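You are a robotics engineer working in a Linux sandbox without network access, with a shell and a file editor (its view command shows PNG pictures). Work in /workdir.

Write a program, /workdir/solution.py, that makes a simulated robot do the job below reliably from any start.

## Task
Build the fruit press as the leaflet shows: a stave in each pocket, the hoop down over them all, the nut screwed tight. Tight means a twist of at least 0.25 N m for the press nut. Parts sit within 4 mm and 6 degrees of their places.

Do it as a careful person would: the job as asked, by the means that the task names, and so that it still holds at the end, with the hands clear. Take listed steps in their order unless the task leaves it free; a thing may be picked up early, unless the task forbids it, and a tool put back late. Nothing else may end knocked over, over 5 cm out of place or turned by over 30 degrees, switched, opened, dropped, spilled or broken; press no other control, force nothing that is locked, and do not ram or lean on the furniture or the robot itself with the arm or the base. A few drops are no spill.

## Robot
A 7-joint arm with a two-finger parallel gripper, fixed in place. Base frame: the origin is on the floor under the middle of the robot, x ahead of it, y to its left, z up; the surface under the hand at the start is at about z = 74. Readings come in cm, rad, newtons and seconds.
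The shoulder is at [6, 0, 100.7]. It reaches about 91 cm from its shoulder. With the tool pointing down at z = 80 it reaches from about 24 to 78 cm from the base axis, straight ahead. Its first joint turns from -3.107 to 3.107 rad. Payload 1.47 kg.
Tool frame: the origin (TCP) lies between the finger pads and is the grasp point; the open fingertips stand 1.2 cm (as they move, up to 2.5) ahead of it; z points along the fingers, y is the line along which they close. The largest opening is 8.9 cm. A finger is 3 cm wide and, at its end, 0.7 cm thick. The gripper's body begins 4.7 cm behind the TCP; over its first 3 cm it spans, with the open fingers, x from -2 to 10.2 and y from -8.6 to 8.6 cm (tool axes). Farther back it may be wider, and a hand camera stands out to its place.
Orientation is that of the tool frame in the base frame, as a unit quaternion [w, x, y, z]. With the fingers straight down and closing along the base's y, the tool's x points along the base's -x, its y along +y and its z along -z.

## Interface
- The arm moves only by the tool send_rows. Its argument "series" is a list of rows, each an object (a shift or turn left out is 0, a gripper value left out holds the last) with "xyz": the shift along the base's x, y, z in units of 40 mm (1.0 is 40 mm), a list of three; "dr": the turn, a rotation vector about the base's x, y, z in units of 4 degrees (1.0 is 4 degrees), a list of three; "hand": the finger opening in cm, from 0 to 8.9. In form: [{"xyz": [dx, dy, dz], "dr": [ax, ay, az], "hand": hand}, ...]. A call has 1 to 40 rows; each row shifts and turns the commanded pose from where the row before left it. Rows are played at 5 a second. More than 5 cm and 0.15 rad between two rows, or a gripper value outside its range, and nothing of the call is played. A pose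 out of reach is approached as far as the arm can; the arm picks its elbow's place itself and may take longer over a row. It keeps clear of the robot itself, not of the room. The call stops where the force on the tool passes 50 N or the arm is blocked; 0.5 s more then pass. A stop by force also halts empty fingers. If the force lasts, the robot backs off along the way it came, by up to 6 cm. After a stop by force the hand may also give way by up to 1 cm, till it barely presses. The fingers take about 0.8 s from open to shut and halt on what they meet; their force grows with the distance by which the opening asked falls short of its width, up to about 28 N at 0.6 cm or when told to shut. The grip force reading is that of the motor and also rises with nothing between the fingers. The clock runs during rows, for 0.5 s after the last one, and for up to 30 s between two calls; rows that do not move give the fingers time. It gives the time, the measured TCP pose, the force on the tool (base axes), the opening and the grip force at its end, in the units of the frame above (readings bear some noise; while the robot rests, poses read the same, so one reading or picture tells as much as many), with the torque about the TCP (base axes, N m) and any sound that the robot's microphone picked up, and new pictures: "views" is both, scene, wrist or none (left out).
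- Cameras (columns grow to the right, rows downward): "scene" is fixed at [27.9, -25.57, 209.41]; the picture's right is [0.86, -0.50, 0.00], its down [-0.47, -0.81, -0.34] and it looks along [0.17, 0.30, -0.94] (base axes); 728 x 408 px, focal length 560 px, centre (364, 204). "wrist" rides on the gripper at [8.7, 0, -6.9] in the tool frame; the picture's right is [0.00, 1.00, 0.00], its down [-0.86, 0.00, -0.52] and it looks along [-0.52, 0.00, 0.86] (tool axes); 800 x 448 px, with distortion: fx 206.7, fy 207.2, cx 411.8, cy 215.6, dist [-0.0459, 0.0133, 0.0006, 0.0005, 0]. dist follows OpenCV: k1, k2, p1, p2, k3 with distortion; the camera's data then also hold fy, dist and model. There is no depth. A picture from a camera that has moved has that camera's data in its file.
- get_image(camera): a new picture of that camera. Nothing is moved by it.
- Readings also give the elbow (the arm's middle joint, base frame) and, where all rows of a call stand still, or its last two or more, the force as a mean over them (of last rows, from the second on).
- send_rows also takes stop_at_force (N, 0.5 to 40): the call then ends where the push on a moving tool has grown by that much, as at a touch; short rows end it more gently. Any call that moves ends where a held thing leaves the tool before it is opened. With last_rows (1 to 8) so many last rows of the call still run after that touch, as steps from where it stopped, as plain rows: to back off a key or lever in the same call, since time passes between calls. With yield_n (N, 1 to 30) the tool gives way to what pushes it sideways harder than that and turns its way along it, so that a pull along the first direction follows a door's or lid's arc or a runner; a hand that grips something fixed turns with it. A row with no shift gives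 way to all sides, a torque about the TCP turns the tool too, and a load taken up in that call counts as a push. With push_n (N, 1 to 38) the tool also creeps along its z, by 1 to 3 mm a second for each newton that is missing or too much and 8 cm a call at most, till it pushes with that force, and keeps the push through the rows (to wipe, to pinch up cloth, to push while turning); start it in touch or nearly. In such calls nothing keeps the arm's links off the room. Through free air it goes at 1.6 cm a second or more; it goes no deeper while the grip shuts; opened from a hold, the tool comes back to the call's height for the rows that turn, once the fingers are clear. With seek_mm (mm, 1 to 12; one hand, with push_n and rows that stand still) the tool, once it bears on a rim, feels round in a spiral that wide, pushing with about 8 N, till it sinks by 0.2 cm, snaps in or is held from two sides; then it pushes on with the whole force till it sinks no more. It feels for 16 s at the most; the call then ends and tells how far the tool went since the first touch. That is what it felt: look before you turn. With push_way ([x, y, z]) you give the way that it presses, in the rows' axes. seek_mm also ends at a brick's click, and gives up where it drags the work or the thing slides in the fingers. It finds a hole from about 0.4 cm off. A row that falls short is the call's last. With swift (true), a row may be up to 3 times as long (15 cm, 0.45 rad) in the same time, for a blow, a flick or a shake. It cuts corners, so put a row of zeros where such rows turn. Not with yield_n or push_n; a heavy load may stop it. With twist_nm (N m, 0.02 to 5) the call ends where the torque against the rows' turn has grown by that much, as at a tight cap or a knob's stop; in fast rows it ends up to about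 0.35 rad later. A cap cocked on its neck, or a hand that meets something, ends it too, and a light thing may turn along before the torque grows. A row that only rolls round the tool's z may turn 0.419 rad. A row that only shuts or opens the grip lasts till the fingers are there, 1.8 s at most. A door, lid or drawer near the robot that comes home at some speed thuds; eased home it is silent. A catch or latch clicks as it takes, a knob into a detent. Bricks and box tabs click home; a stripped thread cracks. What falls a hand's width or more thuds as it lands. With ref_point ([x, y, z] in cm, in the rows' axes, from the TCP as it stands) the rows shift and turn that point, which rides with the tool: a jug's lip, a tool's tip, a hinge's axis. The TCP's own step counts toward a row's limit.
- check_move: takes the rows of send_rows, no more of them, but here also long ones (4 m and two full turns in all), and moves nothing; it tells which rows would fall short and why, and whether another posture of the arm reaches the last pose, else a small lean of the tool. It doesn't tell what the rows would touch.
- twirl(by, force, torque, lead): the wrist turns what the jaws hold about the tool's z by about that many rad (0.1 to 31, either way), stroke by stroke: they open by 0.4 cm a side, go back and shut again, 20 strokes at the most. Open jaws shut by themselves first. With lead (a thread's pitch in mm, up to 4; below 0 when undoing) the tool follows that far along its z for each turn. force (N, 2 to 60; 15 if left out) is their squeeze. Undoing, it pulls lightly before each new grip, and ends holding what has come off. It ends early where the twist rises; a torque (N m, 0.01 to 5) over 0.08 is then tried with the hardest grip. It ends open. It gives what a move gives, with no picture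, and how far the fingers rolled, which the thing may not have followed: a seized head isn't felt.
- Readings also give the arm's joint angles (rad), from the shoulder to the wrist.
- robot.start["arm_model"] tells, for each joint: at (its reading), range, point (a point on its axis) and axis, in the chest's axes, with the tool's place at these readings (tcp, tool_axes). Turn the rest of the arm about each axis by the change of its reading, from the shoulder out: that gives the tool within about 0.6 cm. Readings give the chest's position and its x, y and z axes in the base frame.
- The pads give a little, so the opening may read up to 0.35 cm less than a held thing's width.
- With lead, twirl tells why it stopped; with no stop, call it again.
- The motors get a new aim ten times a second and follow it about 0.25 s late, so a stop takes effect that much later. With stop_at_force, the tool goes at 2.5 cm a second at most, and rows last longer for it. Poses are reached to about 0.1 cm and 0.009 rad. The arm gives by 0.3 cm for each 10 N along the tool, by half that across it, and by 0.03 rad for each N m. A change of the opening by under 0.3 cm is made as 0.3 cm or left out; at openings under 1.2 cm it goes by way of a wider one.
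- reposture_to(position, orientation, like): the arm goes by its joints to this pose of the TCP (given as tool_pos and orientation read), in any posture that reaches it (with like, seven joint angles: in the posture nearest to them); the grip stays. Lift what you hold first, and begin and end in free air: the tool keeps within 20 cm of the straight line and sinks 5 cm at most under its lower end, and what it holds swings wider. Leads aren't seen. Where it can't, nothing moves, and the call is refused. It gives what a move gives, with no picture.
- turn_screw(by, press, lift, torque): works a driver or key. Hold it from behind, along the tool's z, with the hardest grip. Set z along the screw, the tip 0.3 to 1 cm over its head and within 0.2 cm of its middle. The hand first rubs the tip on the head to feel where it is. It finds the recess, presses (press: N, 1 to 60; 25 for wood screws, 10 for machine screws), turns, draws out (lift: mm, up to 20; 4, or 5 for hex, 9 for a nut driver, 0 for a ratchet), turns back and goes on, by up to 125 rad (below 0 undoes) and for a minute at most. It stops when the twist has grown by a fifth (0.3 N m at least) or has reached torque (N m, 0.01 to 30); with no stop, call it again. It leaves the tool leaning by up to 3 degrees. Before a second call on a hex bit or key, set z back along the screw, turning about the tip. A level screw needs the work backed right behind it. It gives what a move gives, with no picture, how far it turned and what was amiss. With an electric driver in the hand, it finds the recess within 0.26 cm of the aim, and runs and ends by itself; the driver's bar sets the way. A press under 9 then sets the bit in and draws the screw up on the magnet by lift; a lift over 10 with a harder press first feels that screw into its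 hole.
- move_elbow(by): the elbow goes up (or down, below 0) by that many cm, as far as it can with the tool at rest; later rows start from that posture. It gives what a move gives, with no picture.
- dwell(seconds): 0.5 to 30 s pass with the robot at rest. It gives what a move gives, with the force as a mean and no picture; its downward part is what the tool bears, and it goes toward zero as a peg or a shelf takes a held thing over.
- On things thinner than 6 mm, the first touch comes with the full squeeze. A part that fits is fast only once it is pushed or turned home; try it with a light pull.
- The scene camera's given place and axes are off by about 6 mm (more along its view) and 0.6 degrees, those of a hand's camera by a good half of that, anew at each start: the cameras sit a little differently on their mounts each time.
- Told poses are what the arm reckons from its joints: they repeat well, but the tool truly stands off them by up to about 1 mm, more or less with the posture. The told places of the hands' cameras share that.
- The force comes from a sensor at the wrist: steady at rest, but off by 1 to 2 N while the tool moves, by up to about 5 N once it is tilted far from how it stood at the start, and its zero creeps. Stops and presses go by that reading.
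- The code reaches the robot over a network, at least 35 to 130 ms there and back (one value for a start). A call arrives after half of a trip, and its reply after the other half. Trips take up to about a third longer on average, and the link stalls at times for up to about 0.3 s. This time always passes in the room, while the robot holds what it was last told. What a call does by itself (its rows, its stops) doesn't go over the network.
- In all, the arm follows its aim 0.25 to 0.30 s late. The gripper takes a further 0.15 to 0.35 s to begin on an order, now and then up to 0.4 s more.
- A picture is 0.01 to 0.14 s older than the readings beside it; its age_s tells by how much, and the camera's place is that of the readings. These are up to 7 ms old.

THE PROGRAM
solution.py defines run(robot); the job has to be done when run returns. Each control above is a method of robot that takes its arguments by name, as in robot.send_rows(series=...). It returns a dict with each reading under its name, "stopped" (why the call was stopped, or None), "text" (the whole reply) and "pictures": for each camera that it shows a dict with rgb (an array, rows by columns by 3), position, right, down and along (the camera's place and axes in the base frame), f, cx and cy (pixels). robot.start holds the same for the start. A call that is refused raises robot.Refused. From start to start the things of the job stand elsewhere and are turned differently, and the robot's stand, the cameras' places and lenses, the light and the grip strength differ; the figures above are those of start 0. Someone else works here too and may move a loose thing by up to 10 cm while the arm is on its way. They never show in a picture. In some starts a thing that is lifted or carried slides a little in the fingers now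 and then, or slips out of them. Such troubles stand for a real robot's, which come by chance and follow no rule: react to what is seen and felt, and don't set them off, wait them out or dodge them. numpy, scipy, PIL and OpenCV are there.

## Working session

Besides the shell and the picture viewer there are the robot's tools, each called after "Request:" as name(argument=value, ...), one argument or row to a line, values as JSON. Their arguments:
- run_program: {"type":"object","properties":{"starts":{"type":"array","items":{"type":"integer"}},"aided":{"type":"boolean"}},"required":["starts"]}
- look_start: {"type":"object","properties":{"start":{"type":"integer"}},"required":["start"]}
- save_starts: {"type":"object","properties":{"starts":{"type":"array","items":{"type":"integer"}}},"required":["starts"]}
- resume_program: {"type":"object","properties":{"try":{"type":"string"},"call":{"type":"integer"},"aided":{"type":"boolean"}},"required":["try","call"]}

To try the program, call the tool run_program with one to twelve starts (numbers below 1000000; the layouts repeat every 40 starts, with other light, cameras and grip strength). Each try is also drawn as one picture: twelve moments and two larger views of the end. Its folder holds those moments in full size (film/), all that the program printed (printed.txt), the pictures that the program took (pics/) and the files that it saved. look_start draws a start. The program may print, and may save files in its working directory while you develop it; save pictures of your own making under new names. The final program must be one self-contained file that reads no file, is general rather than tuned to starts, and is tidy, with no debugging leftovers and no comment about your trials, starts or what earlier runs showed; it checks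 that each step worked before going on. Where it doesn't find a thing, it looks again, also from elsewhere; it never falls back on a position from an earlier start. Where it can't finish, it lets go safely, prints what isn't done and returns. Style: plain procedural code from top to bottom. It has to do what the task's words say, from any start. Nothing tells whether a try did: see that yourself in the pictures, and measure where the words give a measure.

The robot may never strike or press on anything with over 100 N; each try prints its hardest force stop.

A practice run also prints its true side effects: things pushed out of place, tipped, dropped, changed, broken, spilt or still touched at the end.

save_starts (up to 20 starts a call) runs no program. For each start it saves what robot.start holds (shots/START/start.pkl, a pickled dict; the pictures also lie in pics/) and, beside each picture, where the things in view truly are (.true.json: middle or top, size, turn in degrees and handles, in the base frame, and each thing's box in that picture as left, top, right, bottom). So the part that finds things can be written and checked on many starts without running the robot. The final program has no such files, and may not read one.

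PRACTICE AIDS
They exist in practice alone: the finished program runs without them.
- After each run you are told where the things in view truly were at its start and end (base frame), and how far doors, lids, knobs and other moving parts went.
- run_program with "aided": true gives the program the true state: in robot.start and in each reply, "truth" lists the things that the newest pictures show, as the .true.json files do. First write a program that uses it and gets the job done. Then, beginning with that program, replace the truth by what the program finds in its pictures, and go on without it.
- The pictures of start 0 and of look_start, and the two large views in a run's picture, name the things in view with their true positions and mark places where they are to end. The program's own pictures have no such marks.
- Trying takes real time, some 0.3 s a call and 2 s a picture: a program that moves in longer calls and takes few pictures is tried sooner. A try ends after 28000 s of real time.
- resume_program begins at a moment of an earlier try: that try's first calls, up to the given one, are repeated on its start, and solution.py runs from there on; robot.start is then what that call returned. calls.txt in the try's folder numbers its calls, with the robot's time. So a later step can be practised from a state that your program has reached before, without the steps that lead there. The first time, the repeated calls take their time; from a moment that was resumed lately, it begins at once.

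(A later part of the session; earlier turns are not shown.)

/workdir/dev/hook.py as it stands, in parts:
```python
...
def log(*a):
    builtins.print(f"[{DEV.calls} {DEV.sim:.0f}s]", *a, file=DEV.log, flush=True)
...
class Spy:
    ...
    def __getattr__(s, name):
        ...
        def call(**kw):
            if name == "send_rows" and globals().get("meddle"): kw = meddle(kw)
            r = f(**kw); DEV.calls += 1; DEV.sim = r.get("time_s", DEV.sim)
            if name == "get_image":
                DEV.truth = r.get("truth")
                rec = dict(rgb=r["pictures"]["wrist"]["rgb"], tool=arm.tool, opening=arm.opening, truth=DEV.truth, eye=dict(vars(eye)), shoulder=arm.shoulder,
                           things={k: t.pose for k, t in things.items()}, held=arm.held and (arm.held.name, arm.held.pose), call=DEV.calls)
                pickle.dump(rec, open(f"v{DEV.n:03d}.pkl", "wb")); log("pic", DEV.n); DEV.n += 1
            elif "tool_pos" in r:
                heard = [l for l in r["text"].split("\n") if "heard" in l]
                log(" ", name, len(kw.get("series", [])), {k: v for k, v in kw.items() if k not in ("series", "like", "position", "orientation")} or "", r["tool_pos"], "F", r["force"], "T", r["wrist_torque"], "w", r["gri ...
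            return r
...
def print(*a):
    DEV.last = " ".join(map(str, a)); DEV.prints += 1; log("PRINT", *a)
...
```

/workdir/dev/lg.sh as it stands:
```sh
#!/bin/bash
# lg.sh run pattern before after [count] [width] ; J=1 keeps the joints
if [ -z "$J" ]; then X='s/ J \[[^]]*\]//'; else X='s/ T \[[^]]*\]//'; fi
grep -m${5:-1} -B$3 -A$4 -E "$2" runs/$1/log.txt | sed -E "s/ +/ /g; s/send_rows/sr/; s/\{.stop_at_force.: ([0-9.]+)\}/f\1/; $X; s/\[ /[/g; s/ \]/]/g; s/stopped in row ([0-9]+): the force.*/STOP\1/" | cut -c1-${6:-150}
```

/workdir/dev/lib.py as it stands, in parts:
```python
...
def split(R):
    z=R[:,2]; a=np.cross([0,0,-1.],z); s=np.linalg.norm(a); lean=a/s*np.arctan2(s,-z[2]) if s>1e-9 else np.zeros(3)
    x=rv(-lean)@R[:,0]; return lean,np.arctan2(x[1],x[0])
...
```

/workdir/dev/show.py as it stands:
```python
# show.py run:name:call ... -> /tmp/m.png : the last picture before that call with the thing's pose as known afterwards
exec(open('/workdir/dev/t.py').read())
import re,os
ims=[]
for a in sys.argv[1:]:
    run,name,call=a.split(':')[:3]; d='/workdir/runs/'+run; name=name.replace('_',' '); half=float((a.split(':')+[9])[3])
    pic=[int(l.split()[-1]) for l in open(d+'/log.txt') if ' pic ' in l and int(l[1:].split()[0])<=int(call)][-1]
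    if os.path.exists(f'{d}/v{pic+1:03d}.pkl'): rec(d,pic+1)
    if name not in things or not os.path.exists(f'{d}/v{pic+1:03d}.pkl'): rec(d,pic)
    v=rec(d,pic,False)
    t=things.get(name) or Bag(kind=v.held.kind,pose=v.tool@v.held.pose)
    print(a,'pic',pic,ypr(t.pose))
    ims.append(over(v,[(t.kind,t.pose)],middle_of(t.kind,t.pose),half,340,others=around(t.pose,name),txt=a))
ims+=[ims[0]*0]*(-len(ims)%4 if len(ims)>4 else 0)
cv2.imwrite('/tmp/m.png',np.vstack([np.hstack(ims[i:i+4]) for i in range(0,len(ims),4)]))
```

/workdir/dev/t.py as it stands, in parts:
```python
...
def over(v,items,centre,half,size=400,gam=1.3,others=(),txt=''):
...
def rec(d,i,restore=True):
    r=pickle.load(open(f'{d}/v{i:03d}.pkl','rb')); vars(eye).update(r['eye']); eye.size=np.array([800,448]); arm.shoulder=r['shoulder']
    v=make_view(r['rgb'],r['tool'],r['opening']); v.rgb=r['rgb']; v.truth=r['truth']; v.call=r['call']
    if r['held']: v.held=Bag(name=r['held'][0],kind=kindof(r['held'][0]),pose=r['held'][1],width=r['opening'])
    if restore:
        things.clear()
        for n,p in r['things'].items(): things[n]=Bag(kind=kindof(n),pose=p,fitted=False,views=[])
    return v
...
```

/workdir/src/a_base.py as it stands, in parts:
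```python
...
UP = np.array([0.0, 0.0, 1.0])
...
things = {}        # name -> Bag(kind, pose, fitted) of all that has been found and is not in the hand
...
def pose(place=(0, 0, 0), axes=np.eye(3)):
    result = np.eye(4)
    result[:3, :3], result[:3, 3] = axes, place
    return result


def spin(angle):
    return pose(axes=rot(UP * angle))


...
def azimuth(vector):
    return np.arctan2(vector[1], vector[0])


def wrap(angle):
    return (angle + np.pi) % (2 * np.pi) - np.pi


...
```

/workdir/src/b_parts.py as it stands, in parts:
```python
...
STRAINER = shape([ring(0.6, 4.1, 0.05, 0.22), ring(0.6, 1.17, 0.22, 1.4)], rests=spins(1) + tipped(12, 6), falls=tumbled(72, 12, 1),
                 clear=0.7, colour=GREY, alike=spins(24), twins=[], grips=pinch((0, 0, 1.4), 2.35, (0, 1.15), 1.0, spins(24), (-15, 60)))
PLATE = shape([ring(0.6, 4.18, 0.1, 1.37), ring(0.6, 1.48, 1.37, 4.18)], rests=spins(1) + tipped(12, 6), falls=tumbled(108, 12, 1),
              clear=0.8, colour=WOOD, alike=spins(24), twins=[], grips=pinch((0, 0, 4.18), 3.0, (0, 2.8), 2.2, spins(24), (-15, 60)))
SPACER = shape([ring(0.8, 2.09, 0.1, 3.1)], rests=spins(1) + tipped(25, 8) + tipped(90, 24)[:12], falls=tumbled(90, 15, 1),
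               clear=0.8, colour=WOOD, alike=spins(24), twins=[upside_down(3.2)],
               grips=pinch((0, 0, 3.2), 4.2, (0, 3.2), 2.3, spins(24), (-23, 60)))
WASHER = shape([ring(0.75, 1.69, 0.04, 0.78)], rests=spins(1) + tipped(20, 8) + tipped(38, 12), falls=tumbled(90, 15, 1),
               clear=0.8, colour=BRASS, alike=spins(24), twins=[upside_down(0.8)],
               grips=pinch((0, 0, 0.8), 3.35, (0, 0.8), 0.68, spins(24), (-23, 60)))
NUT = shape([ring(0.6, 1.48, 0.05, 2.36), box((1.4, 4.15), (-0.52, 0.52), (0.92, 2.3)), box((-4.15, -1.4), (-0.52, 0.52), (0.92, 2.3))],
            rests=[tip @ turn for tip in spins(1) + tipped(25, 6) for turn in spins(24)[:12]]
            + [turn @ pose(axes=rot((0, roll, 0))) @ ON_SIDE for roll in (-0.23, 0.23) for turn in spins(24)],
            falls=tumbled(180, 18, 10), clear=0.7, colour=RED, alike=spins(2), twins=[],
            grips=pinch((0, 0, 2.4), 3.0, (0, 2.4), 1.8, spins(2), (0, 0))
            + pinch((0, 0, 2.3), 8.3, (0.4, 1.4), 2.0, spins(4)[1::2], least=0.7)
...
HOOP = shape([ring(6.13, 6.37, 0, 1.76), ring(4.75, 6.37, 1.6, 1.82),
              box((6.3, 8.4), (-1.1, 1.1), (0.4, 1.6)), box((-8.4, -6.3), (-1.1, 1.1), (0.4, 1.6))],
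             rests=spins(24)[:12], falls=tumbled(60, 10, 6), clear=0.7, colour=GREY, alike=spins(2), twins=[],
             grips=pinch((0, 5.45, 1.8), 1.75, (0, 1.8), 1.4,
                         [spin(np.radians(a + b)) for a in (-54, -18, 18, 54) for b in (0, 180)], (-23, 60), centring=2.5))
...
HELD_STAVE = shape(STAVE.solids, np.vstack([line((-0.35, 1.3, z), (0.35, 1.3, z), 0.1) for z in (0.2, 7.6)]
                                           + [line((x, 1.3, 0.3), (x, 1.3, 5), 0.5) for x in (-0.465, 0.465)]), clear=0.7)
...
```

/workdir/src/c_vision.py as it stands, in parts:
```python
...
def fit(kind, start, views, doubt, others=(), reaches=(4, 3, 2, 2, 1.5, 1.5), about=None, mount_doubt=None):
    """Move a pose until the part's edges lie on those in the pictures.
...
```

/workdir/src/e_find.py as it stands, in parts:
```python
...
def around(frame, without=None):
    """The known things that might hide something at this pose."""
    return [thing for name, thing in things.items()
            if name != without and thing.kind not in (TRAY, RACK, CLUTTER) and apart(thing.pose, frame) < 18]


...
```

```bash
cd /workdir; grep -E "fit PAN|pic " runs/023_start56/log.txt | awk -F'[[ ]' '$2>=309' | sed -E 's/ +/ /g' | head -42; python3 dev/show.py 023_start56:hoop:310:12 023_start56:pan:339:12 023_start56:hoop:347:12 023_start56:hoop:362:12  023_start56:pan:362:12 023_start56:hoop:400:12 023_start56:hoop:440:12 023_start56:hoop:540:12
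```

```text
[310 695s] pic 46
[310 695s] fit PAN 1 [ 53.08 20.99 74. 104.37 0. ] -> [ 53.07 20.94 74. 104.57 0. ] 0.21
[310 695s] fit PAN 1 [ 53.08 20.99 74. 104.37 0. ] -> [ 52.86 21.12 74. 103.89 0.01] 0.2
[310 695s] fit PAN 1 [ 53.08 20.99 74. 115.83 0. ] -> [ 52.84 21.2 74. 119.66 0.01] 0.23
[310 695s] fit PAN 1 [53.08 20.99 74. 92.92 0. ] -> [52.84 21.17 74. 95.7 0.01] 0.21
[316 708s] pic 47
[318 710s] pic 48
[320 743s] pic 49
[323 748s] pic 50
[327 758s] pic 51
[339 785s] pic 52
[339 785s] fit PAN 1 [ 53.08 20.99 74. 104.37 0. ] -> [ 53.07 20.99 74. 104.43 0. ] 0.21
[339 785s] fit PAN 1 [ 53.08 20.99 74. 104.37 0. ] -> [52.97 22.02 74. 95.46 0.01] 0.59
[339 785s] fit PAN 1 [ 53.08 20.99 74. 115.83 0. ] -> [ 53.29 21.96 74. 140.77 0.04] 0.39
[339 785s] fit PAN 1 [53.08 20.99 74. 92.92 0. ] -> [52.97 22.26 74. 64.25 0.05] 0.69
[347 800s] pic 53
[350 806s] pic 54
[352 809s] pic 55
[355 813s] pic 56
[362 826s] pic 57
[362 826s] fit PAN 1 [52.97 22.26 74. 64.25 0. ] -> [52.9 22.26 74. 64.36 0. ] 0.67
[362 826s] fit PAN 1 [52.97 22.26 74. 64.25 0. ] -> [52.9 22.25 74. 68.71 0.02] 0.69
[362 826s] fit PAN 1 [52.97 22.26 74. 75.71 0. ] -> [52.9 22.25 74. 76.35 0.02] 0.72
[362 826s] fit PAN 1 [52.97 22.26 74. 52.79 0. ] -> [52.9 22.25 74. 54.12 0.01] 0.72
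[365 834s] pic 58
[365 834s] fit PAN 1 [52.9 22.26 74. 64.36 0. ] -> [52.94 22.28 74. 64.3 0. ] 0.72
[365 834s] fit PAN 1 [52.9 22.26 74. 64.36 0. ] -> [52.94 22.27 74. 65.96 0.01] 0.74
[365 834s] fit PAN 1 [52.9 22.26 74. 75.82 0. ] -> [52.94 22.27 74. 78.38 0.01] 0.75
[365 834s] fit PAN 1 [52.9 22.26 74. 52.9 0. ] -> [52.94 22.28 74. 53.88 0. ] 0.75
[374 855s] pic 59
[376 859s] pic 60
[379 862s] pic 61
[386 876s] pic 62
[386 876s] fit PAN 1 [52.94 22.28 74. 64.3 0. ] -> [52.92 22.24 74. 64.34 0. ] 0.71
[386 876s] fit PAN 1 [52.94 22.28 74. 64.3 0. ] -> [52.92 22.24 74. 68.19 0.02] 0.73
[386 876s] fit PAN 1 [52.94 22.28 74. 75.76 0. ] -> [52.92 22.24 74. 72.84 0.02] 0.72
[386 876s] fit PAN 1 [52.94 22.28 74. 52.84 0. ] -> [52.92 22.24 74. 51.85 0.02] 0.73
[391 886s] pic 63
[391 886s] fit PAN 1 [52.92 22.24 74. 64.34 0. ] -> [52.93 22.24 74. 64.45 0. ] 0.73
[391 886s] fit PAN 1 [52.92 22.24 74. 64.34 0. ] -> [52.93 22.24 74. 69.2 0.01] 0.75
[391 886s] fit PAN 1 [52.92 22.24 74. 75.8 0. ] -> [52.93 22.24 74. 77.01 0.01] 0.76
[391 886s] fit PAN 1 [52.92 22.24 74. 52.88 0. ] -> [52.93 22.24 74. 58.46 0.01] 0.73
023_start56:hoop:310:12 pic 46 [ 53.24  20.68  89.66 103.69   0.6 ]
023_start56:pan:339:12 pic 52 [52.97 22.26 74.   64.25  0.  ]
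023_start56:hoop:347:12 pic 53 [52.97 22.26 83.4  64.25  0.  ]
023_start56:hoop:362:12 pic 57 [52.9  22.26 83.4  64.36  0.  ]
023_start56:pan:362:12 pic 57 [52.9  22.26 74.   64.36  0.  ]
023_start56:hoop:400:12 pic 63 [52.93 22.24 83.4  64.45  0.  ]
023_start56:hoop:440:12 pic 70 [52.95 22.23 83.4  64.58  0.  ]
023_start56:hoop:540:12 pic 81 [52.95 22.23 83.4  64.58  0.  ]
```

View /tmp/m.png

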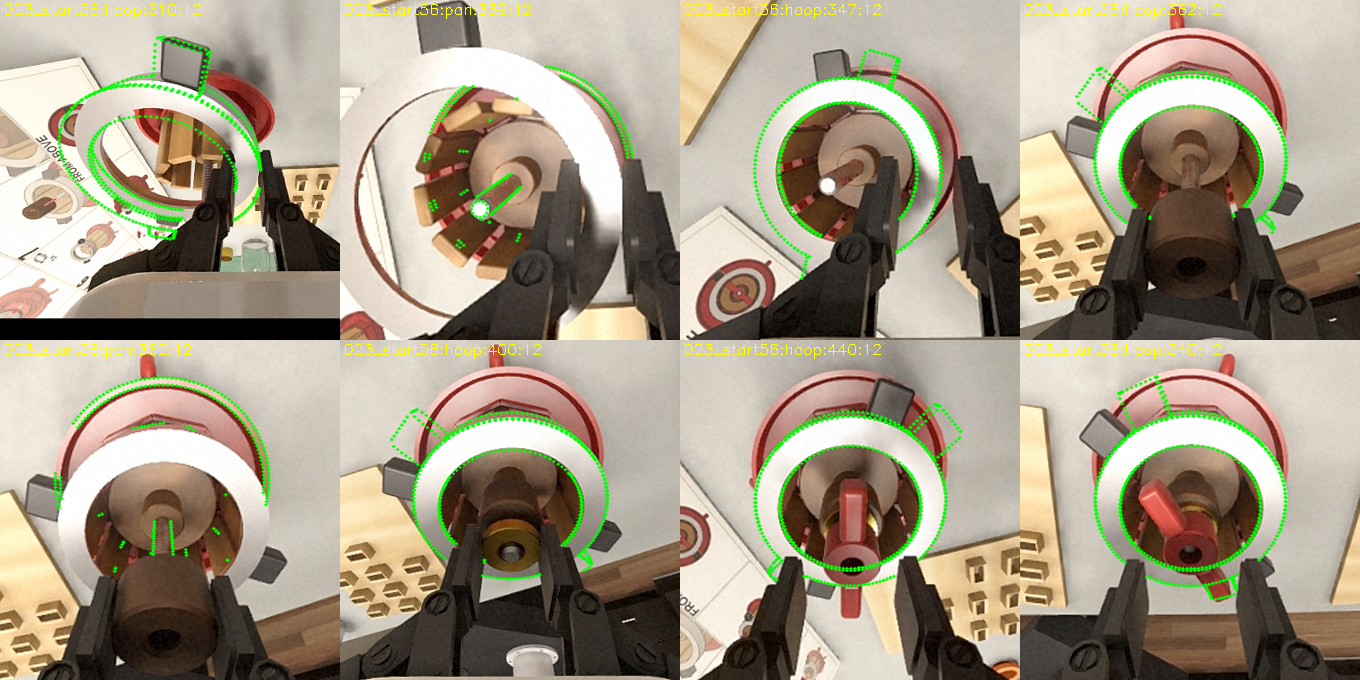

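```bash
cd /workdir; cat > dev/hoopyaw.py <<'E'
exec(open('/workdir/dev/t.py').read())
import os
for d in sys.argv[1:]:
    n=len(glob.glob(d+'/v*.pkl')); out=[]
    for i in range(n):
        v=rec(d,i)
        if 'hoop' not in things or abs(things['hoop'].pose[2,3]-83.4)>0.1 or np.linalg.norm(v.tool[:2,3]-things['hoop'].pose[:2,3])>9: continue
        g=things['hoop'].pose; o=around(g,'hoop')
        f,m=max((fit(HOOP,g@spin(a),[v],(0.2,0.2,0.02,0.001,0.001,0.2),o) for a in (-0.2,-0.1,0,0.1,0.2)),key=lambda e:e[1])
        out.append('%d:%s%+.0f'%(v.call,v.held.name[:2] if v.held else '',np.degrees(wrap(azimuth(f[:3,0])-azimuth(g[:3,0])))))
    print(d[-7:],*out)
E
python3 dev/hoopyaw.py runs/023_start{45,41,50,57,59}; dev/lg.sh 023_start45 "STEP install hoop" 0 190 | grep -v "fit " | cut -c1-125 | sed -n '20,105p'
```

```text
start45 349:sp-10 352:sp-10 377:wa-8 381:wa-9 404:nu-9 417:nu-8 421:-9 431:-8 441:-8 451:-8 461:-8 471:-9 481:-9 491:-8 501:-9 511:-9 521:-9 531:-9 553:-9
start41 338:sp+0 344:sp+0 367:wa+0 371:wa+0 396:nu+1 407:nu+1 411:+1 421:+0 431:+1 441:+1 450:+1 460:+1 469:+1 479:+1 488:+1 498:+1 508:+1 518:+0 537:+1
start50 1556:sp-1 1562:sp-1 1583:wa-1 1586:wa-1 1607:nu+0 1612:nu+0 1616:+0 1626:-0 1634:-0 1642:-0 1652:-0 1662:+0 1671:-0 1680:-0 1690:-0 1700:-0 1710:-0 1717:-0 1736:-1
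start57 355:sp+1 358:sp+1 381:wa+1 387:wa+1 409:nu+1 415:nu+1 419:+1 429:+1 439:+1 449:+1 456:+1 466:+1 476:+1 486:+1 496:+1 506:+1 516:+1 526:+1 552:+1
start59 333:sp-0 339:sp+0 362:wa-0 368:wa-0 391:nu-0 424:nu-2 428:-4 437:-0 449:-4 459:-0 469:+11 479:+11 489:+12 499:+11 509:-1 519:-0 529:+11 539:+11 550:-2 556:-2 558:+11 560:+5 562:+6 567:-1 574:+0 594:+1
[319 684s] STEP hover 
[320 689s] sr 25 [52.02, 23.09, 92.58] F [-0.7, 0.2, -2.7] T [-0.1, -0.19, -0.02] w 1.73 
[321 689s] pic 46
[322 691s] sr 3 [52.11, 23.14, 92.53] F [-0.6, 0.2, -2.7] T [-0.11, -0.18, -0.03] w 1.73 
[322 691s] STEP insert 
[323 692s] sr 7 [52.11, 23.15, 88.65] F [-0.5, 0.1, -2.3] T [-0.1, -0.15, -0.01] w 1.73 
[324 696s] sr 13 f4 [52.12, 23.1, 87.43] F [-0.9, 0.2, -2.6] T [-0.09, -0.21, -0.02] w 1.73 
[324 696s] STEP lower 
[325 697s] sr 5 f5 [52.17, 23.15, 86.64] F [-0.4, 0.0, -1.9] T [-0.1, -0.11, -0.02] w 1.73 
[325 697s] STEP let_go 
[326 698s] sr 1 [52.18, 23.13, 86.6] F [-0.7, 0.1, -0.4] T [-0.02, -0.06, -0.01] w 2.69 
[327 701s] sr 8 [52.14, 23.15, 91.58] F [-0.9, 0.0, -0.2] T [0.0, -0.11, -0.04] w 2.69 
[327 701s] STEP see_seated hoop
[328 701s] pic 47
[328 701s] STEP install spacer
[328 701s] STEP inspect spacer
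[329 702s] move_elbow 0 {'by': 10} [52.16, 23.16, 91.56] F [-0.6, 0.4, -0.2] T [-0.07, -0.05, -0.01] w 2.69 
[330 705s] sr 12 f10 [52.13, 23.16, 96.73] F [-0.6, -0.1, -0.2] T [0.01, -0.05, -0.03] w 2.69 
[331 707s] reposture_to 0 [52.14, 23.15, 96.67] F [-1.0, 0.3, -0.2] T [-0.06, -0.1, -0.04] w 2.69 
[332 708s] sr 2 [52.14, 23.15, 96.66] F [-1.0, 0.0, -0.2] T [-0.02, -0.11, -0.04] w 2.69 
[333 714s] sr 23 [47.92, 2.74, 83.89] F [-0.5, 0.1, -0.3] T [-0.03, -0.05, 0.02] w 8.88 
[334 714s] pic 48
[335 717s] move_elbow 0 {'by': 10} [47.92, 2.78, 83.97] F [-0.5, 0.0, -0.5] T [-0.04, -0.07, 0.02] w 8.88 
[336 718s] sr 4 f10 [47.92, 2.75, 85.31] F [-0.6, 0.1, -0.6] T [-0.04, -0.08, 0.01] w 8.88 
[337 719s] reposture_to 0 [47.93, 2.76, 85.31] F [-0.5, 0.1, -0.5] T [-0.03, -0.06, 0.01] w 8.88 
[338 722s] sr 13 [51.59, 1.23, 84.9] F [-0.3, 0.2, -0.4] T [-0.05, -0.02, -0.01] w 8.88 
[339 722s] pic 49
[339 722s] LOCATE spacer 4 [51.67 1.05 74.95 -0.02 0.01] 1.02 0s next []
[339 722s] PLAN spacer [51.67 1.05 74.95 -0.02 0.01] w 4.2 pitch 0 goal [47.48 26.05 83. 29.43 0.] True
[339 722s] STEP grasp spacer
[340 723s] sr 2 [51.56, 1.23, 85.29] F [-0.5, 0.0, -0.5] T [-0.03, -0.04, 0.01] w 8.88 
[341 725s] sr 7 [51.64, 1.0, 85.26] F [-0.2, 0.2, -0.1] T [-0.05, 0.01, 0.0] w 5.8 
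[342 725s] pic 50
[343 727s] sr 4 [51.65, 1.06, 81.2] F [-0.4, 0.0, -0.2] T [-0.01, -0.03, -0.01] w 5.8 
[344 730s] sr 11 f6 [51.59, 1.09, 78.26] F [-0.2, -0.1, -0.2] T [-0.01, 0.0, 0.0] w 5.8 
[345 731s] sr 3 [51.6, 1.09, 78.26] F [-0.4, -0.3, -0.3] T [0.03, -0.03, 0.0] w 5.8 
[346 733s] sr 1 [51.65, 1.01, 78.2] F [-0.2, 0.0, -0.6] T [-0.03, 0.01, -0.01] w 4.16 
[347 734s] sr 4 [51.62, 1.02, 79.41] F [-0.1, 0.0, -0.6] T [-0.02, 0.03, -0.01] w 4.16 
[347 734s] STEP hover 
[348 739s] sr 21 [47.45, 26.11, 92.67] F [-0.4, -0.1, -0.4] T [-0.01, -0.02, 0.01] w 4.16 
[349 739s] pic 51
```

```bash
cd /workdir; grep -E "fit (PAN|HOOP)|pic |LOCATE|PLAN" runs/023_start45/log.txt | awk -F'[[ ]' '$2>=306 && $2<=349' | sed -E 's/ +/ /g' | head -18; python3 dev/show.py 023_start45:hoop:313:11 023_start45:hoop:321:11 023_start45:hoop:328:11 023_start45:hoop:349:11
```

```text
[308 666s] pic 43
[311 670s] pic 44
[311 670s] LOCATE hoop 4 [ 83.14 9.86 75.05 149.17 0.02] 1.18 0s next []
[311 670s] PLAN hoop [ 83.14 9.86 75.05 149.17 0.02] w 1.75 pitch 15 goal [ 47.48 26.07 83.4 -135.87 0. ] True
[314 675s] pic 45
[314 675s] fit HOOP 1 [ 83.14 9.86 75.05 149.17 0.02] -> [ 83.16 9.87 75.04 149.23 0.02] 0.85
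[321 689s] pic 46
[321 689s] fit PAN 1 [ 47.48 26.07 74. -135.87 0. ] -> [ 47.48 26.05 74. -135.57 0.01] 0.63
[321 689s] fit PAN 1 [ 47.48 26.07 74. -135.87 0. ] -> [ 47.48 26.05 74. -135.4 0.02] 0.64
[321 689s] fit PAN 1 [ 47.48 26.07 74. -124.41 0. ] -> [ 47.47 26.06 74. -127.34 0.02] 0.64
[321 689s] fit PAN 1 [ 47.48 26.07 74. -147.33 0. ] -> [ 47.47 26.05 74. -143.92 0.02] 0.61
[321 689s] fit HOOP 1 [ 47.41 26.01 89.41 -135.84 0.26] -> [ 47.4 26.01 89.33 -136.25 0.46] 0.79
[328 701s] pic 47
[328 701s] fit HOOP 1 [ 47.48 26.05 83.4 -135.57 0. ] -> [ 47.54 26.04 83.42 -135.21 0.39] 0.81
[328 701s] fit HOOP 1 [ 47.48 26.05 84. -135.57 0. ] -> [ 47.49 26.03 83.47 -135.19 1.82] 0.79
[328 701s] fit HOOP 1 [ 47.48 26.05 84.6 -135.57 0. ] -> [ 47.38 26.06 84.03 -134.16 6.68] 0.57
[328 701s] fit HOOP 1 [ 47.48 26.05 85.2 -135.57 0. ] -> [ 47.45 26.07 84.83 -133.38 5.5 ] 0.55
[328 701s] fit HOOP 1 [ 47.48 26.05 85.8 -135.57 0. ] -> [ 47.51 26.13 85.29 -133.1 3.9 ] 0.48
023_start45:hoop:313:11 pic 44 [ 83.14   9.86  75.05 149.17   0.02]
023_start45:hoop:321:11 pic 46 [  47.41   26.01   89.41 -135.84    0.26]
023_start45:hoop:328:11 pic 47 [  47.48   26.05   83.4  -135.57    0.  ]
023_start45:hoop:349:11 pic 51 [  47.48   26.03   83.4  -135.71    0.  ]
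```

View /tmp/m.png

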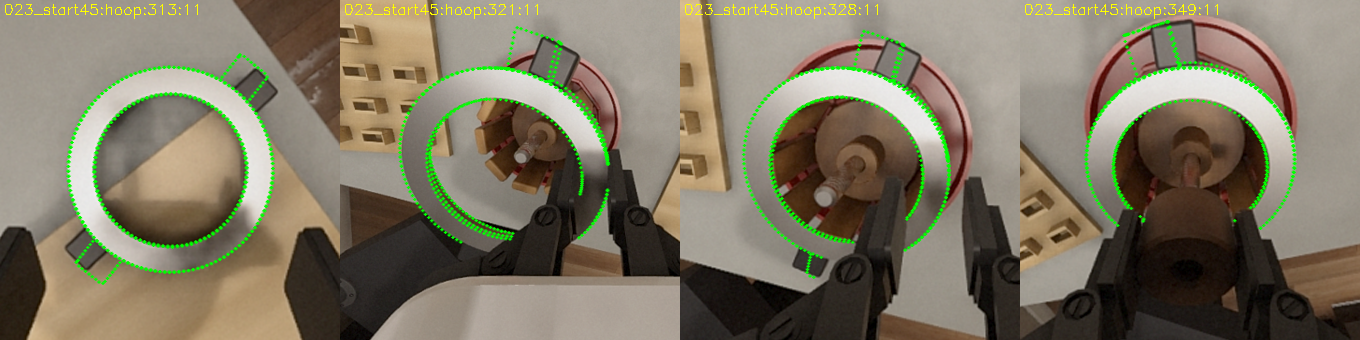

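```bash
cd /workdir; grep -E "PRINT|LOCATE|PLAN|STEP (drag|put_aside|install)" runs/023_start50/log.txt | awk -F'[[ ]' '$2>=180 && $2<=700' | sed -E 's/ +/ /g; s/\[ /[/g; s/ next.*//' | cut -c1-130
```

```text
[186 441s] STEP install stave 4
[186 441s] PLAN stave 4 [16.88 42.96 75.01 42.37 0.05] w 1.0 pitch 0 goal [37.65 31.55 77.4 -24.35 0. ] True
[195 458s] PRINT stave 4: it slipped out of the fingers
[203 471s] LOCATE stave 4 14 [15.9 50.95 76.45 77.76 1.46] 0.7 64s
[211 513s] LOCATE stave 4 4 [12.69 43.31 81.98 162.87 56.02] 0.45 10s
[215 530s] LOCATE stave 4 20 [16.93 42.87 76.46 40.07 0.66] 0.79 184s
[219 567s] LOCATE stave 4 4 [16.74 42.95 76.46 40.43 1.12] 0.69 7s
[223 581s] LOCATE stave 4 20 [23.98 36.14 75.14 -48.48 24.38] 0.59 110s
[228 619s] LOCATE stave 4 4 [20.75 35.47 75.25 -140.5 20.65] 0.43 7s
[233 634s] LOCATE stave 4 20 [16.02 50.67 76.47 46.49 2.66] 0.74 4s
[238 649s] LOCATE stave 4 4 [15.87 50.7 76.46 43.56 0.5 ] 0.57 7s
[244 665s] LOCATE stave 4 4 [11.8 41.05 83.1 -148.58 87.97] 0.77 6s
[248 679s] LOCATE stave 4 20 [28.47 40.21 75.3 132.67 90. ] 0.52 6s
[252 693s] LOCATE stave 4 20 [33.98 26.08 75.3 36.34 90. ] 0.46 6s
[256 705s] LOCATE stave 4 20 [59.86 16.62 76.97 132.69 92.85] 0.79 6s
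[261 720s] LOCATE stave 4 4 [62.73 18.63 76.67 -46.21 64.92] 0.25 9s
[265 738s] LOCATE stave 4 20 [47.98 0.92 76.3 40.93 90. ] 0.4 6s
[269 751s] LOCATE stave 4 20 [63.48 -13.96 75.5 59.87 90. ] 0.7 6s
[273 765s] LOCATE stave 4 4 [60.31 -6.92 76.3 40.99 90. ] 0.44 11s
[277 783s] LOCATE stave 4 20 [79.04 1.8 76.3 115.25 90. ] 0.43 7s
[283 804s] LOCATE stave 4 20 [16.81 25.13 75.33 44.9 89.21] 0.69 171s
[287 841s] LOCATE stave 4 4 [26.28 16.35 75.35 -135.07 86.32] 0.71 10s
[287 841s] PLAN stave 4 [26.28 16.35 75.35 -135.07 86.32] w 1.0 pitch -38 goal [38.42 15.67 73.99 -120. 0. ] False
[294 866s] PRINT stave 4: the fingers missed it
[301 879s] LOCATE stave 4 4 [24.61 17.86 75.02 45.11 55.49] 0.34 9s
[305 893s] LOCATE stave 4 14 [31.38 9.39 74.84 -135.33 89.8 ] 0.8 71s
[309 930s] LOCATE stave 4 4 [29.93 11.13 74.97 62.53 82.8 ] 0.62 9s
[313 946s] LOCATE stave 4 4 [43. -2.2 74.82 162.16 62.56] 0.72 7s
[318 963s] LOCATE stave 4 20 [26.32 39.39 75.48 -38.05 26.16] 0.65 142s
[323 1001s] LOCATE stave 4 4 [24.15 38.59 75.32 -144.51 20.54] 0.49 8s
[327 1017s] LOCATE stave 4 20 [33.91 25.94 76.14 37.97 96.52] 0.53 6s
[331 1032s] LOCATE stave 4 20 [16.67 42.92 76.5 50.89 2.8 ] 0.7 5s
[336 1046s] LOCATE stave 4 4 [16.77 42.94 76.46 41.35 0.8 ] 0.65 10s
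[340 1067s] LOCATE stave 4 20 [51.59 -10.14 75.3 52.08 90. ] 0.38 5s
[345 1083s] LOCATE stave 4 20 [28.34 40.06 75.3 132.7 90. ] 0.55 6s
[349 1096s] LOCATE stave 4 20 [45.42 21.8 73.99 110.03 0. ] 0.34 6s
[353 1114s] LOCATE stave 4 20 [63.46 -14.01 75.5 66.18 90. ] 0.69 6s
[360 1132s] LOCATE stave 4 4 [60.34 -6.95 76.3 41.14 90. ] 0.45 11s
[369 1162s] LOCATE stave 4 20 [5.56 46.19 76.11 131.29 72.64] 0.78 6s
[374 1177s] LOCATE stave 4 4 [6.77 46.66 83.37 -153.69 92.71] 0.69 7s
[378 1190s] LOCATE stave 4 4 [12.79 47.97 76.49 53.01 2. ] 0.46 10s
[384 1215s] LOCATE stave 4 20 [72.15 8.13 76.3 34.87 90. ] 0.46 7s
[388 1232s] LOCATE stave 4 20 [31.35 9.3 74.5 -138.67 90. ] 0.59 143s
[392 1269s] LOCATE stave 4 4 [24.28 18.26 75.31 44.89 87.46] 0.48 7s
[396 1283s] LOCATE stave 4 20 [28.21 40.03 76.16 132.83 87.09] 0.61 118s
[403 1324s] LOCATE stave 4 4 [36.54 50.12 76.38 4.02 96.53] 0.32 8s
[410 1344s] LOCATE stave 4 20 [31.25 41.58 76.6 131.76 83.13] 0.99 114s
[414 1382s] LOCATE stave 4 4 [29.14 40.88 76.25 132.27 92.3 ] 0.34 8s
[418 1397s] LOCATE stave 4 4 [26.39 38.31 75.3 132.66 90. ] 0.4 9s
[422 1414s] LOCATE stave 4 4 [69.14 23.78 75.43 -46.79 22.24] 0.38 7s
[426 1433s] LOCATE stave 4 20 [16.79 42.82 76.46 37.66 0.57] 0.81 118s
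[432 1473s] LOCATE stave 4 4 [16.76 42.9 76.47 40.55 1.35] 0.7 8s
[432 1473s] PLAN stave 4 [16.76 42.9 76.47 40.55 1.35] w 1.0 pitch 0 goal [37.65 31.55 77.4 -24.35 0. ] True
[456 1524s] PRINT stave 4: it is not in its place
[465 1540s] LOCATE stave 4 4 [38.76 31.59 75.32 156.5 5.49] 0.64 9s
[470 1557s] LOCATE stave 4 14 [40.3 44.18 75.31 -46.63 84.07] 0.89 56s
[477 1599s] LOCATE stave 4 4 [41.23 47.56 74.54 -133.9 79.43] 0.47 9s
[482 1616s] LOCATE stave 4 4 [30.55 36.12 74.34 142.13 2.7 ] 0.4 10s
[486 1632s] LOCATE stave 4 20 [20.36 47.85 74.99 41.38 0.01] 0.85 123s
[493 1675s] LOCATE stave 4 4 [20.2 47.99 75.02 40.85 1.26] 0.94 7s
[493 1675s] PLAN stave 4 [20.2 47.99 75.02 40.85 1.26] w 1.0 pitch 0 goal [37.67 31.53 77.4 -24.29 0. ] True
[513 1716s] PRINT stave 4: the arm fell short
[514 1719s] PRINT stave 4: the arm fell short
[514 1719s] STEP put_aside 
[524 1740s] LOCATE stave 4 4 [25.52 31.83 73.99 -31.82 0.01] 1.08 0s
[524 1740s] PLAN stave 4 [25.52 31.83 73.99 -31.82 0.01] w 1.0 pitch 0 goal [37.66 31.56 77.4 -24.29 0. ] True
[611 1867s] PRINT stave 4: it does not go in
[651 1929s] STEP install stave 3
[651 1929s] PLAN stave 3 [13.56 39.93 75.01 42.37 0.05] w 1.0 pitch 0 goal [37.32 28.34 77.4 11.64 0. ] True
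[663 1952s] PRINT stave 3: the arm fell short
[664 1956s] PRINT stave 3: the arm fell short
[664 1956s] STEP put_aside 
[675 1974s] LOCATE stave 3 4 [26.99 29.44 76.96 -109.51 106.1 ] 1.22 1s
[675 1974s] PLAN stave 3 [32.41 34.34 74.85 -109.51 73.9 ] w 2.6 pitch -60 goal [30.03 26.82 73.99 -60. 0. ] False
[680 1984s] PRINT stave 3: the fingers met something on the way to it
[687 1995s] LOCATE stave 3 4 [27.67 28.72 74.5 20.38 90. ] 1.19 2s
[687 1995s] PLAN stave 3 [32.76 34.37 74.5 20.38 90. ] w 7.6 pitch -38 goal [32.6 40.59 74.5 -139.61 90. ] False
[692 2008s] PRINT stave 3: the fingers met something on the way to it
[698 2020s] LOCATE stave 3 4 [32.76 34.37 74.5 89.77 90. ] 1.14 0s
[698 2020s] PLAN stave 3 [32.76 34.37 74.5 89.77 90. ] w 2.6 pitch -75 goal [36.07 42.16 74.5 -90.34 90. ] False
```

```bash
cd /workdir; show(){ awk -F'[[ ]' -v a=$2 -v b=$3 '$2>=a && $2<=b' runs/$1/log.txt | grep -v "fit PAN" | sed -E "s/ +/ /g; s/send_rows/sr/; s/\{.stop_at_force.: ([0-9.]+)\}/f\1/; s/ T \[[^]]*\]//; s/\[ /[/g; s/ \]/]/g; s/stopped in row ([0-9]+): the force.*/STOP\1/" | cut -c1-150; }; declare -f show > dev/show.sh; show 023_start50 188 195; echo; show 023_start50 433 456 | awk '!/fit HELD/ || c++<2'; echo; show 023_start50 494 516 | awk '!/fit HELD/ || c++<2'
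```

```text
[188 448s] sr 23 [16.96, 42.95, 90.3] F [-0.4, -0.9, -1.0] w 2.6 J [0.8 -0. 0.5 2.2 0. 0.9 -1.] 
[189 448s] pic 33
[189 448s] fit STAVE 1 [16.88 42.96 75.01 42.37 0.05] -> [16.77 43.05 75.01 42.38 0.05] 0.56
[190 449s] sr 4 [16.85, 43.02, 86.22] F [-0.9, -0.8, -0.9] w 2.6 J [0.8 0.1 0.5 2.3 -0. 0.8 -1.] 
[191 452s] sr 12 f6 [16.82, 43.06, 83.31] F [-0.9, -0.6, -0.6] w 2.6 J [0.8 0.1 0.5 2.3 -0.1 0.7 -0.9] 
[192 454s] sr 3 [16.81, 43.04, 83.3] F [-0.5, -0.6, -0.6] w 2.6 J [0.8 0.1 0.5 2.3 -0.1 0.7 -0.9] 
[193 455s] sr 3 [16.83, 43.04, 83.18] F [-0.7, -0.7, -0.4] w 2.6 J [0.8 0.1 0.5 2.3 -0.1 0.7 -0.9] 
[194 456s] sr 1 [16.83, 43.04, 83.19] F [-0.7, -0.7, -0.5] w 0.99 J [0.8 0.1 0.5 2.3 -0.1 0.7 -0.9] 
[195 458s] sr 6 [16.84, 43.07, 85.38] F [-0.7, -0.6, -0.8] w 0.0 J [0.8 0.1 0.5 2.3 -0.1 0.8 -0.9] stopped in row 6: the held thing left the tool; the
[195 458s] PRINT stave 4: it slipped out of the fingers

[433 1482s] sr 2 [16.78, 42.21, 89.16] F [-0.6, -1.6, -0.5] w 8.89 J [1.4 -0.1 -0.1 2.4 0. 0.7 -0.] 
[434 1486s] sr 15 [16.89, 43.24, 91.58] F [-0.6, -1.5, -0.2] w 2.6 J [1.4 -0. -0. 2.2 0. 1. -1.] 
[435 1486s] pic 129
[435 1486s] fit STAVE 3 [16.76 42.9 76.47 40.55 1.35] -> [16.78 42.96 76.24 39.84 0.57] 0.52
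[436 1488s] sr 4 [16.86, 43.04, 87.4] F [-0.7, -1.3, -0.3] w 2.6 J [1.4 0. -0. 2.3 0. 0.8 -1.] 
[437 1490s] sr 11 f6 [16.89, 42.98, 84.43] F [-0.6, -1.5, -0.2] w 2.6 J [1.3 0.1 -0. 2.3 0. 0.8 -1.] 
[438 1492s] sr 3 [16.82, 43.04, 84.47] F [-0.4, -1.4, -0.3] w 2.6 J [1.3 0.1 -0. 2.3 0. 0.7 -0.9] 
[439 1493s] sr 1 [16.82, 43.05, 84.46] F [-0.4, -1.3, -0.2] w 0.99 J [1.3 0.1 -0. 2.3 0. 0.7 -0.9] 
[440 1494s] sr 6 [16.84, 43.01, 86.65] F [-0.6, -1.5, -0.3] w 0.99 J [1.3 0.1 -0. 2.3 0. 0.8 -0.9] 
[440 1494s] STEP hover 
[441 1499s] sr 19 [32.86, 33.78, 88.0] F [-0.6, -1.8, -0.4] w 1.03 J [1.1 -0. -0.2 2.3 0. 0.8 -0.2] 
[442 1499s] pic 130
[442 1499s] fit HELD_STAVE 1 [32.83 33.76 79.78 -24.5 0.1] -> [32.91 33.8 79.76 -24.51 0.38] 0.16
[442 1499s] fit HELD_STAVE 1 [32.67 33.39 80.18 -24.5 0.1] -> [32.64 33.36 80.12 -24.49 0.69] 0.17
[443 1503s] sr 10 [37.47, 31.23, 88.59] F [-0.7, -1.5, -0.3] w 1.03 J [1. 0.1 -0.2 2.1 -0. 1. -0.3] 
[443 1503s] STEP insert 
[444 1505s] sr 5 [37.45, 31.26, 88.39] F [-0.9, -1.7, -0.1] w 1.03 J [1. 0.1 -0.2 2.1 -0. 1. -0.3] 
[445 1506s] sr 3 [37.5, 31.28, 88.44] F [-1.7, -1.8, 2.3] w 1.03 J [1. 0.1 -0.2 2.1 -0. 1. -0.4] 
[446 1507s] sr 3 [37.5, 31.24, 88.43] F [-1.5, -0.2, 2.5] w 1.03 J [1. 0.1 -0.2 2.1 -0. 1. -0.4] 
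[447 1508s] sr 3 [37.48, 31.19, 88.43] F [-1.8, -1.3, 3.3] w 1.03 J [1. 0.1 -0.2 2.1 -0. 1. -0.3] 
[448 1511s] sr 11 f10 [37.5, 31.19, 87.11] F [-2.2, -0.1, 0.4] w 1.08 J [1.1 0.1 -0.3 2.2 0. 1. -0.4] 
[448 1511s] STEP lower 
[449 1513s] sr 5 f10 [37.64, 31.35, 86.72] F [-1.3, -0.6, 7.6] w 1.08 J [1.1 0.1 -0.3 2.2 0. 1. -0.4] 
[449 1513s] STEP let_go 
[450 1514s] sr 1 [37.62, 31.32, 86.72] F [-1.1, -1.6, -0.3] w 1.65 J [1.1 0.1 -0.3 2.2 0. 1. -0.4] 
[451 1516s] sr 6 [37.53, 31.21, 90.03] F [-0.9, -1.3, -0.3] w 1.65 J [1.1 0.1 -0.3 2.1 -0. 1.1 -0.3] 
[451 1516s] STEP touch stave 4
[452 1518s] sr 4 [37.66, 31.48, 89.18] F [-0.9, -1.4, -0.3] w 0.0 J [1.1 0. -0.3 2.2 0. 0.9 -0.4] 
[453 1519s] sr 3 [37.66, 31.48, 89.18] F [-1.0, -1.6, -0.1] w 0.0 J [1.1 0. -0.3 2.2 0. 0.9 -0.4] 
[454 1520s] sr 3 [37.65, 31.48, 89.29] F [-0.9, -1.4, -0.6] w 0.0 J [1.1 0. -0.3 2.3 0. 0.9 -0.4] 
[455 1523s] sr 11 f4 [37.66, 31.5, 86.86] F [-0.8, -1.6, -0.2] w 0.0 J [1.1 0.1 -0.3 2.3 0. 0.8 -0.4] 
[456 1524s] sr 4 [37.65, 31.57, 89.95] F [-0.8, -1.5, -0.4] w 0.0 J [1.1 0. -0.3 2.2 0. 0.9 -0.4] 
[456 1524s] PRINT stave 4: it is not in its place

[494 1683s] sr 2 [20.16, 47.25, 87.62] F [-0.6, -1.3, -0.9] w 8.84 J [1.2 0.1 0. 2.2 -0. 0.7 0.] 
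[495 1688s] sr 16 [20.51, 47.96, 90.2] F [-0.6, -1.2, -0.7] w 2.6 J [1.1 0.2 0.1 2. -0. 1. -1.] 
[496 1688s] pic 144
[496 1688s] fit STAVE 3 [20.2 47.99 75.02 40.85 1.26] -> [20.19 47.99 75. 41.29 1.28] 0.59
[497 1690s] sr 4 [20.4, 48.01, 86.19] F [-0.5, -1.0, -0.5] w 2.6 J [1.1 0.2 0.2 2.1 -0. 0.8 -1.] 
[498 1693s] sr 12 f6 [20.34, 47.96, 83.15] F [-0.6, -1.3, -0.4] w 2.6 J [1.2 0.3 0.1 2.1 -0. 0.8 -1.] 
[499 1694s] sr 3 [20.31, 48.04, 83.2] F [-0.5, -1.2, -0.9] w 2.6 J [1.2 0.3 0.1 2.1 -0. 0.8 -1.] 
[500 1695s] sr 3 [20.31, 48.03, 83.19] F [-0.6, -1.2, -0.7] w 2.6 J [1.2 0.3 0.1 2.1 -0. 0.8 -1.] 
[501 1696s] sr 3 [20.31, 48.03, 83.19] F [-0.8, -1.3, -0.8] w 2.6 J [1.2 0.3 0.1 2.1 -0. 0.8 -1.] 
[502 1697s] sr 3 [20.34, 47.93, 83.2] F [-0.9, -1.3, -0.6] w 2.6 J [1.2 0.3 0.1 2.1 -0. 0.8 -1.] 
[503 1699s] sr 1 [20.36, 47.95, 83.2] F [-0.4, -0.9, -0.6] w 0.99 J [1.2 0.3 0.1 2.1 -0. 0.8 -1.] 
[504 1700s] sr 6 [20.35, 47.98, 85.43] F [-0.7, -1.3, -0.9] w 0.99 J [1.2 0.2 0.1 2.1 -0. 0.8 -1.] 
[504 1700s] STEP hover 
[505 1705s] sr 19 [32.88, 33.67, 88.0] F [-0.6, -1.1, -0.9] w 0.99 J [1. -0. -0.1 2.3 0. 0.8 -0.3] 
[506 1705s] pic 145
[506 1705s] fit HELD_STAVE 1 [32.86 33.73 79.8 -24.49 0.32] -> [32.79 33.69 79.85 -24.49 0.69] 0.79
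[507 1708s] sr 9 [37.45, 31.85, 88.44] F [-8.0, 2.0, 6.7] w 1.17 J [0.9 0. -0.1 2.3 0. 0.8 -0.4] 
[507 1708s] STEP insert 
[508 1709s] sr 5 [37.52, 31.94, 88.4] F [-7.9, 0.0, 11.1] w 1.17 J [0.9 0. -0.1 2.3 0. 0.8 -0.4] 
[509 1710s] sr 3 [37.52, 31.97, 88.38] F [-7.6, 0.8, 10.3] w 1.17 J [0.9 0. -0.1 2.3 0. 0.8 -0.4] 
[510 1712s] sr 3 [37.53, 31.98, 88.38] F [-7.5, 1.1, 10.5] w 1.17 J [0.9 0. -0.1 2.3 0. 0.8 -0.4] 
[511 1713s] sr 3 [37.54, 31.99, 88.38] F [-7.4, 1.2, 10.4] w 1.17 J [0.9 0. -0.1 2.3 0. 0.8 -0.4] 
[512 1715s] sr 11 f10 [37.69, 32.13, 88.62] F [-4.5, -0.3, 5.1] w 0.99 J [0.9 0. -0.1 2.2 0. 0.8 -0.4] STOP8
[513 1716s] sr 5 [37.7, 32.05, 88.56] F [-6.6, 3.6, 17.3] w 1.08 J [0.9 0. -0.1 2.3 0. 0.8 -0.4] 
[513 1716s] PRINT stave 4: the arm fell short
[513 1716s] STEP hover 
[514 1719s] sr 12 [32.83, 33.06, 86.75] F [-0.6, -1.3, -0.8] w 0.99 J [1. 0. -0.1 2.3 -0. 0.8 -0.2] 
[514 1719s] PRINT stave 4: the arm fell short
[514 1719s] STEP put_aside 
[514 1719s] STEP set_down 
[515 1722s] sr 10 [25.61, 31.94, 85.92] F [-0.5, -1.0, -0.9] w 0.99 J [1. -0.1 0. 2.5 -0. 0.7 -0.] 
[516 1723s] sr 3 [25.69, 32.08, 85.19] F [-0.7, -1.1, -0.7] w 0.99 J [1. -0.1 0. 2.5 -0. 0.7 -0.] 
```

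```bash
cd /workdir; cat > dev/pics.py <<'E'
# pics.py run half call...: the last picture before each call, centred on the pan (or x,y,z via env C)
exec(open('/workdir/dev/t.py').read())
import os
d='/workdir/runs/'+sys.argv[1]; half=float(sys.argv[2]); ims=[]
for call in sys.argv[3:]:
    call,*c=call.split(':')
    pic=[int(l.split()[-1]) for l in open(d+'/log.txt') if ' pic ' in l and int(l[1:].split()[0])<=int(call)][-1]
    v=rec(d,pic); c=np.array(c[0].split(','),float) if c else things['pan'].pose[:3,3]+5*UP
    ims.append(over(v,[],c,half,340,txt=f'{call} pic {pic}'))
ims+=[ims[0]*0]*(-len(ims)%4 if len(ims)>4 else 0)
cv2.imwrite('/tmp/m.png',np.vstack([np.hstack(ims[i:i+4]) for i in range(0,len(ims),4)]))
E
python3 dev/pics.py 023_start50 13 442 460 465 506 530 615 660 675 ; grep -h -B1 -E "STEP insert" runs/023_*/log.txt >/dev/null; python3 - <<'E'
import glob,re,collections,numpy as np
M=collections.defaultdict(list)
for f in glob.glob('/workdir/runs/02[13]_*/log.txt')+glob.glob('/workdir/runs/019_*/log.txt'):
    best=collections.defaultdict(float); st=None
    for l in open(f):
        if 'STEP' in l: st=l.split()[3]
        m=re.search(r'^\[(\d+) .*fit (HELD_STAVE|HOOP|SPACER|WASHER|NUT|PLATE|STRAINER) 1 .* ([-\d.]+)$',l)
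        if m and st in('hover','refind_pan'): best[m.group(2),m.group(1)]=max(best[m.group(2),m.group(1)],float(m.group(3)))
    for (k,c),v in best.items(): M[k].append(v)
for k,v in M.items(): print(k,len(v),np.sort(v)[:14],np.median(v))
E
```

```text
STRAINER 22 [0.18 0.56 0.6  0.6  0.62 0.65 0.66 0.66 0.66 0.66 0.67 0.67 0.67 0.69] 0.67
PLATE 20 [0.54 0.56 0.57 0.59 0.62 0.63 0.64 0.64 0.65 0.65 0.65 0.65 0.66 0.67] 0.65
HELD_STAVE 200 [0.24 0.43 0.49 0.57 0.58 0.58 0.59 0.62 0.63 0.63 0.64 0.64 0.64 0.65] 0.75
HOOP 19 [0.7  0.72 0.73 0.76 0.78 0.79 0.8  0.81 0.81 0.83 0.83 0.84 0.86 0.86] 0.83
SPACER 18 [0.28 0.31 0.39 0.4  0.4  0.42 0.42 0.42 0.43 0.43 0.46 0.47 0.48 0.48] 0.43
WASHER 18 [0.45 0.45 0.49 0.49 0.5  0.51 0.52 0.53 0.54 0.55 0.59 0.59 0.6  0.65] 0.545
NUT 17 [0.57 0.59 0.59 0.62 0.62 0.63 0.64 0.65 0.65 0.65 0.66 0.66 0.66 0.67] 0.65
```

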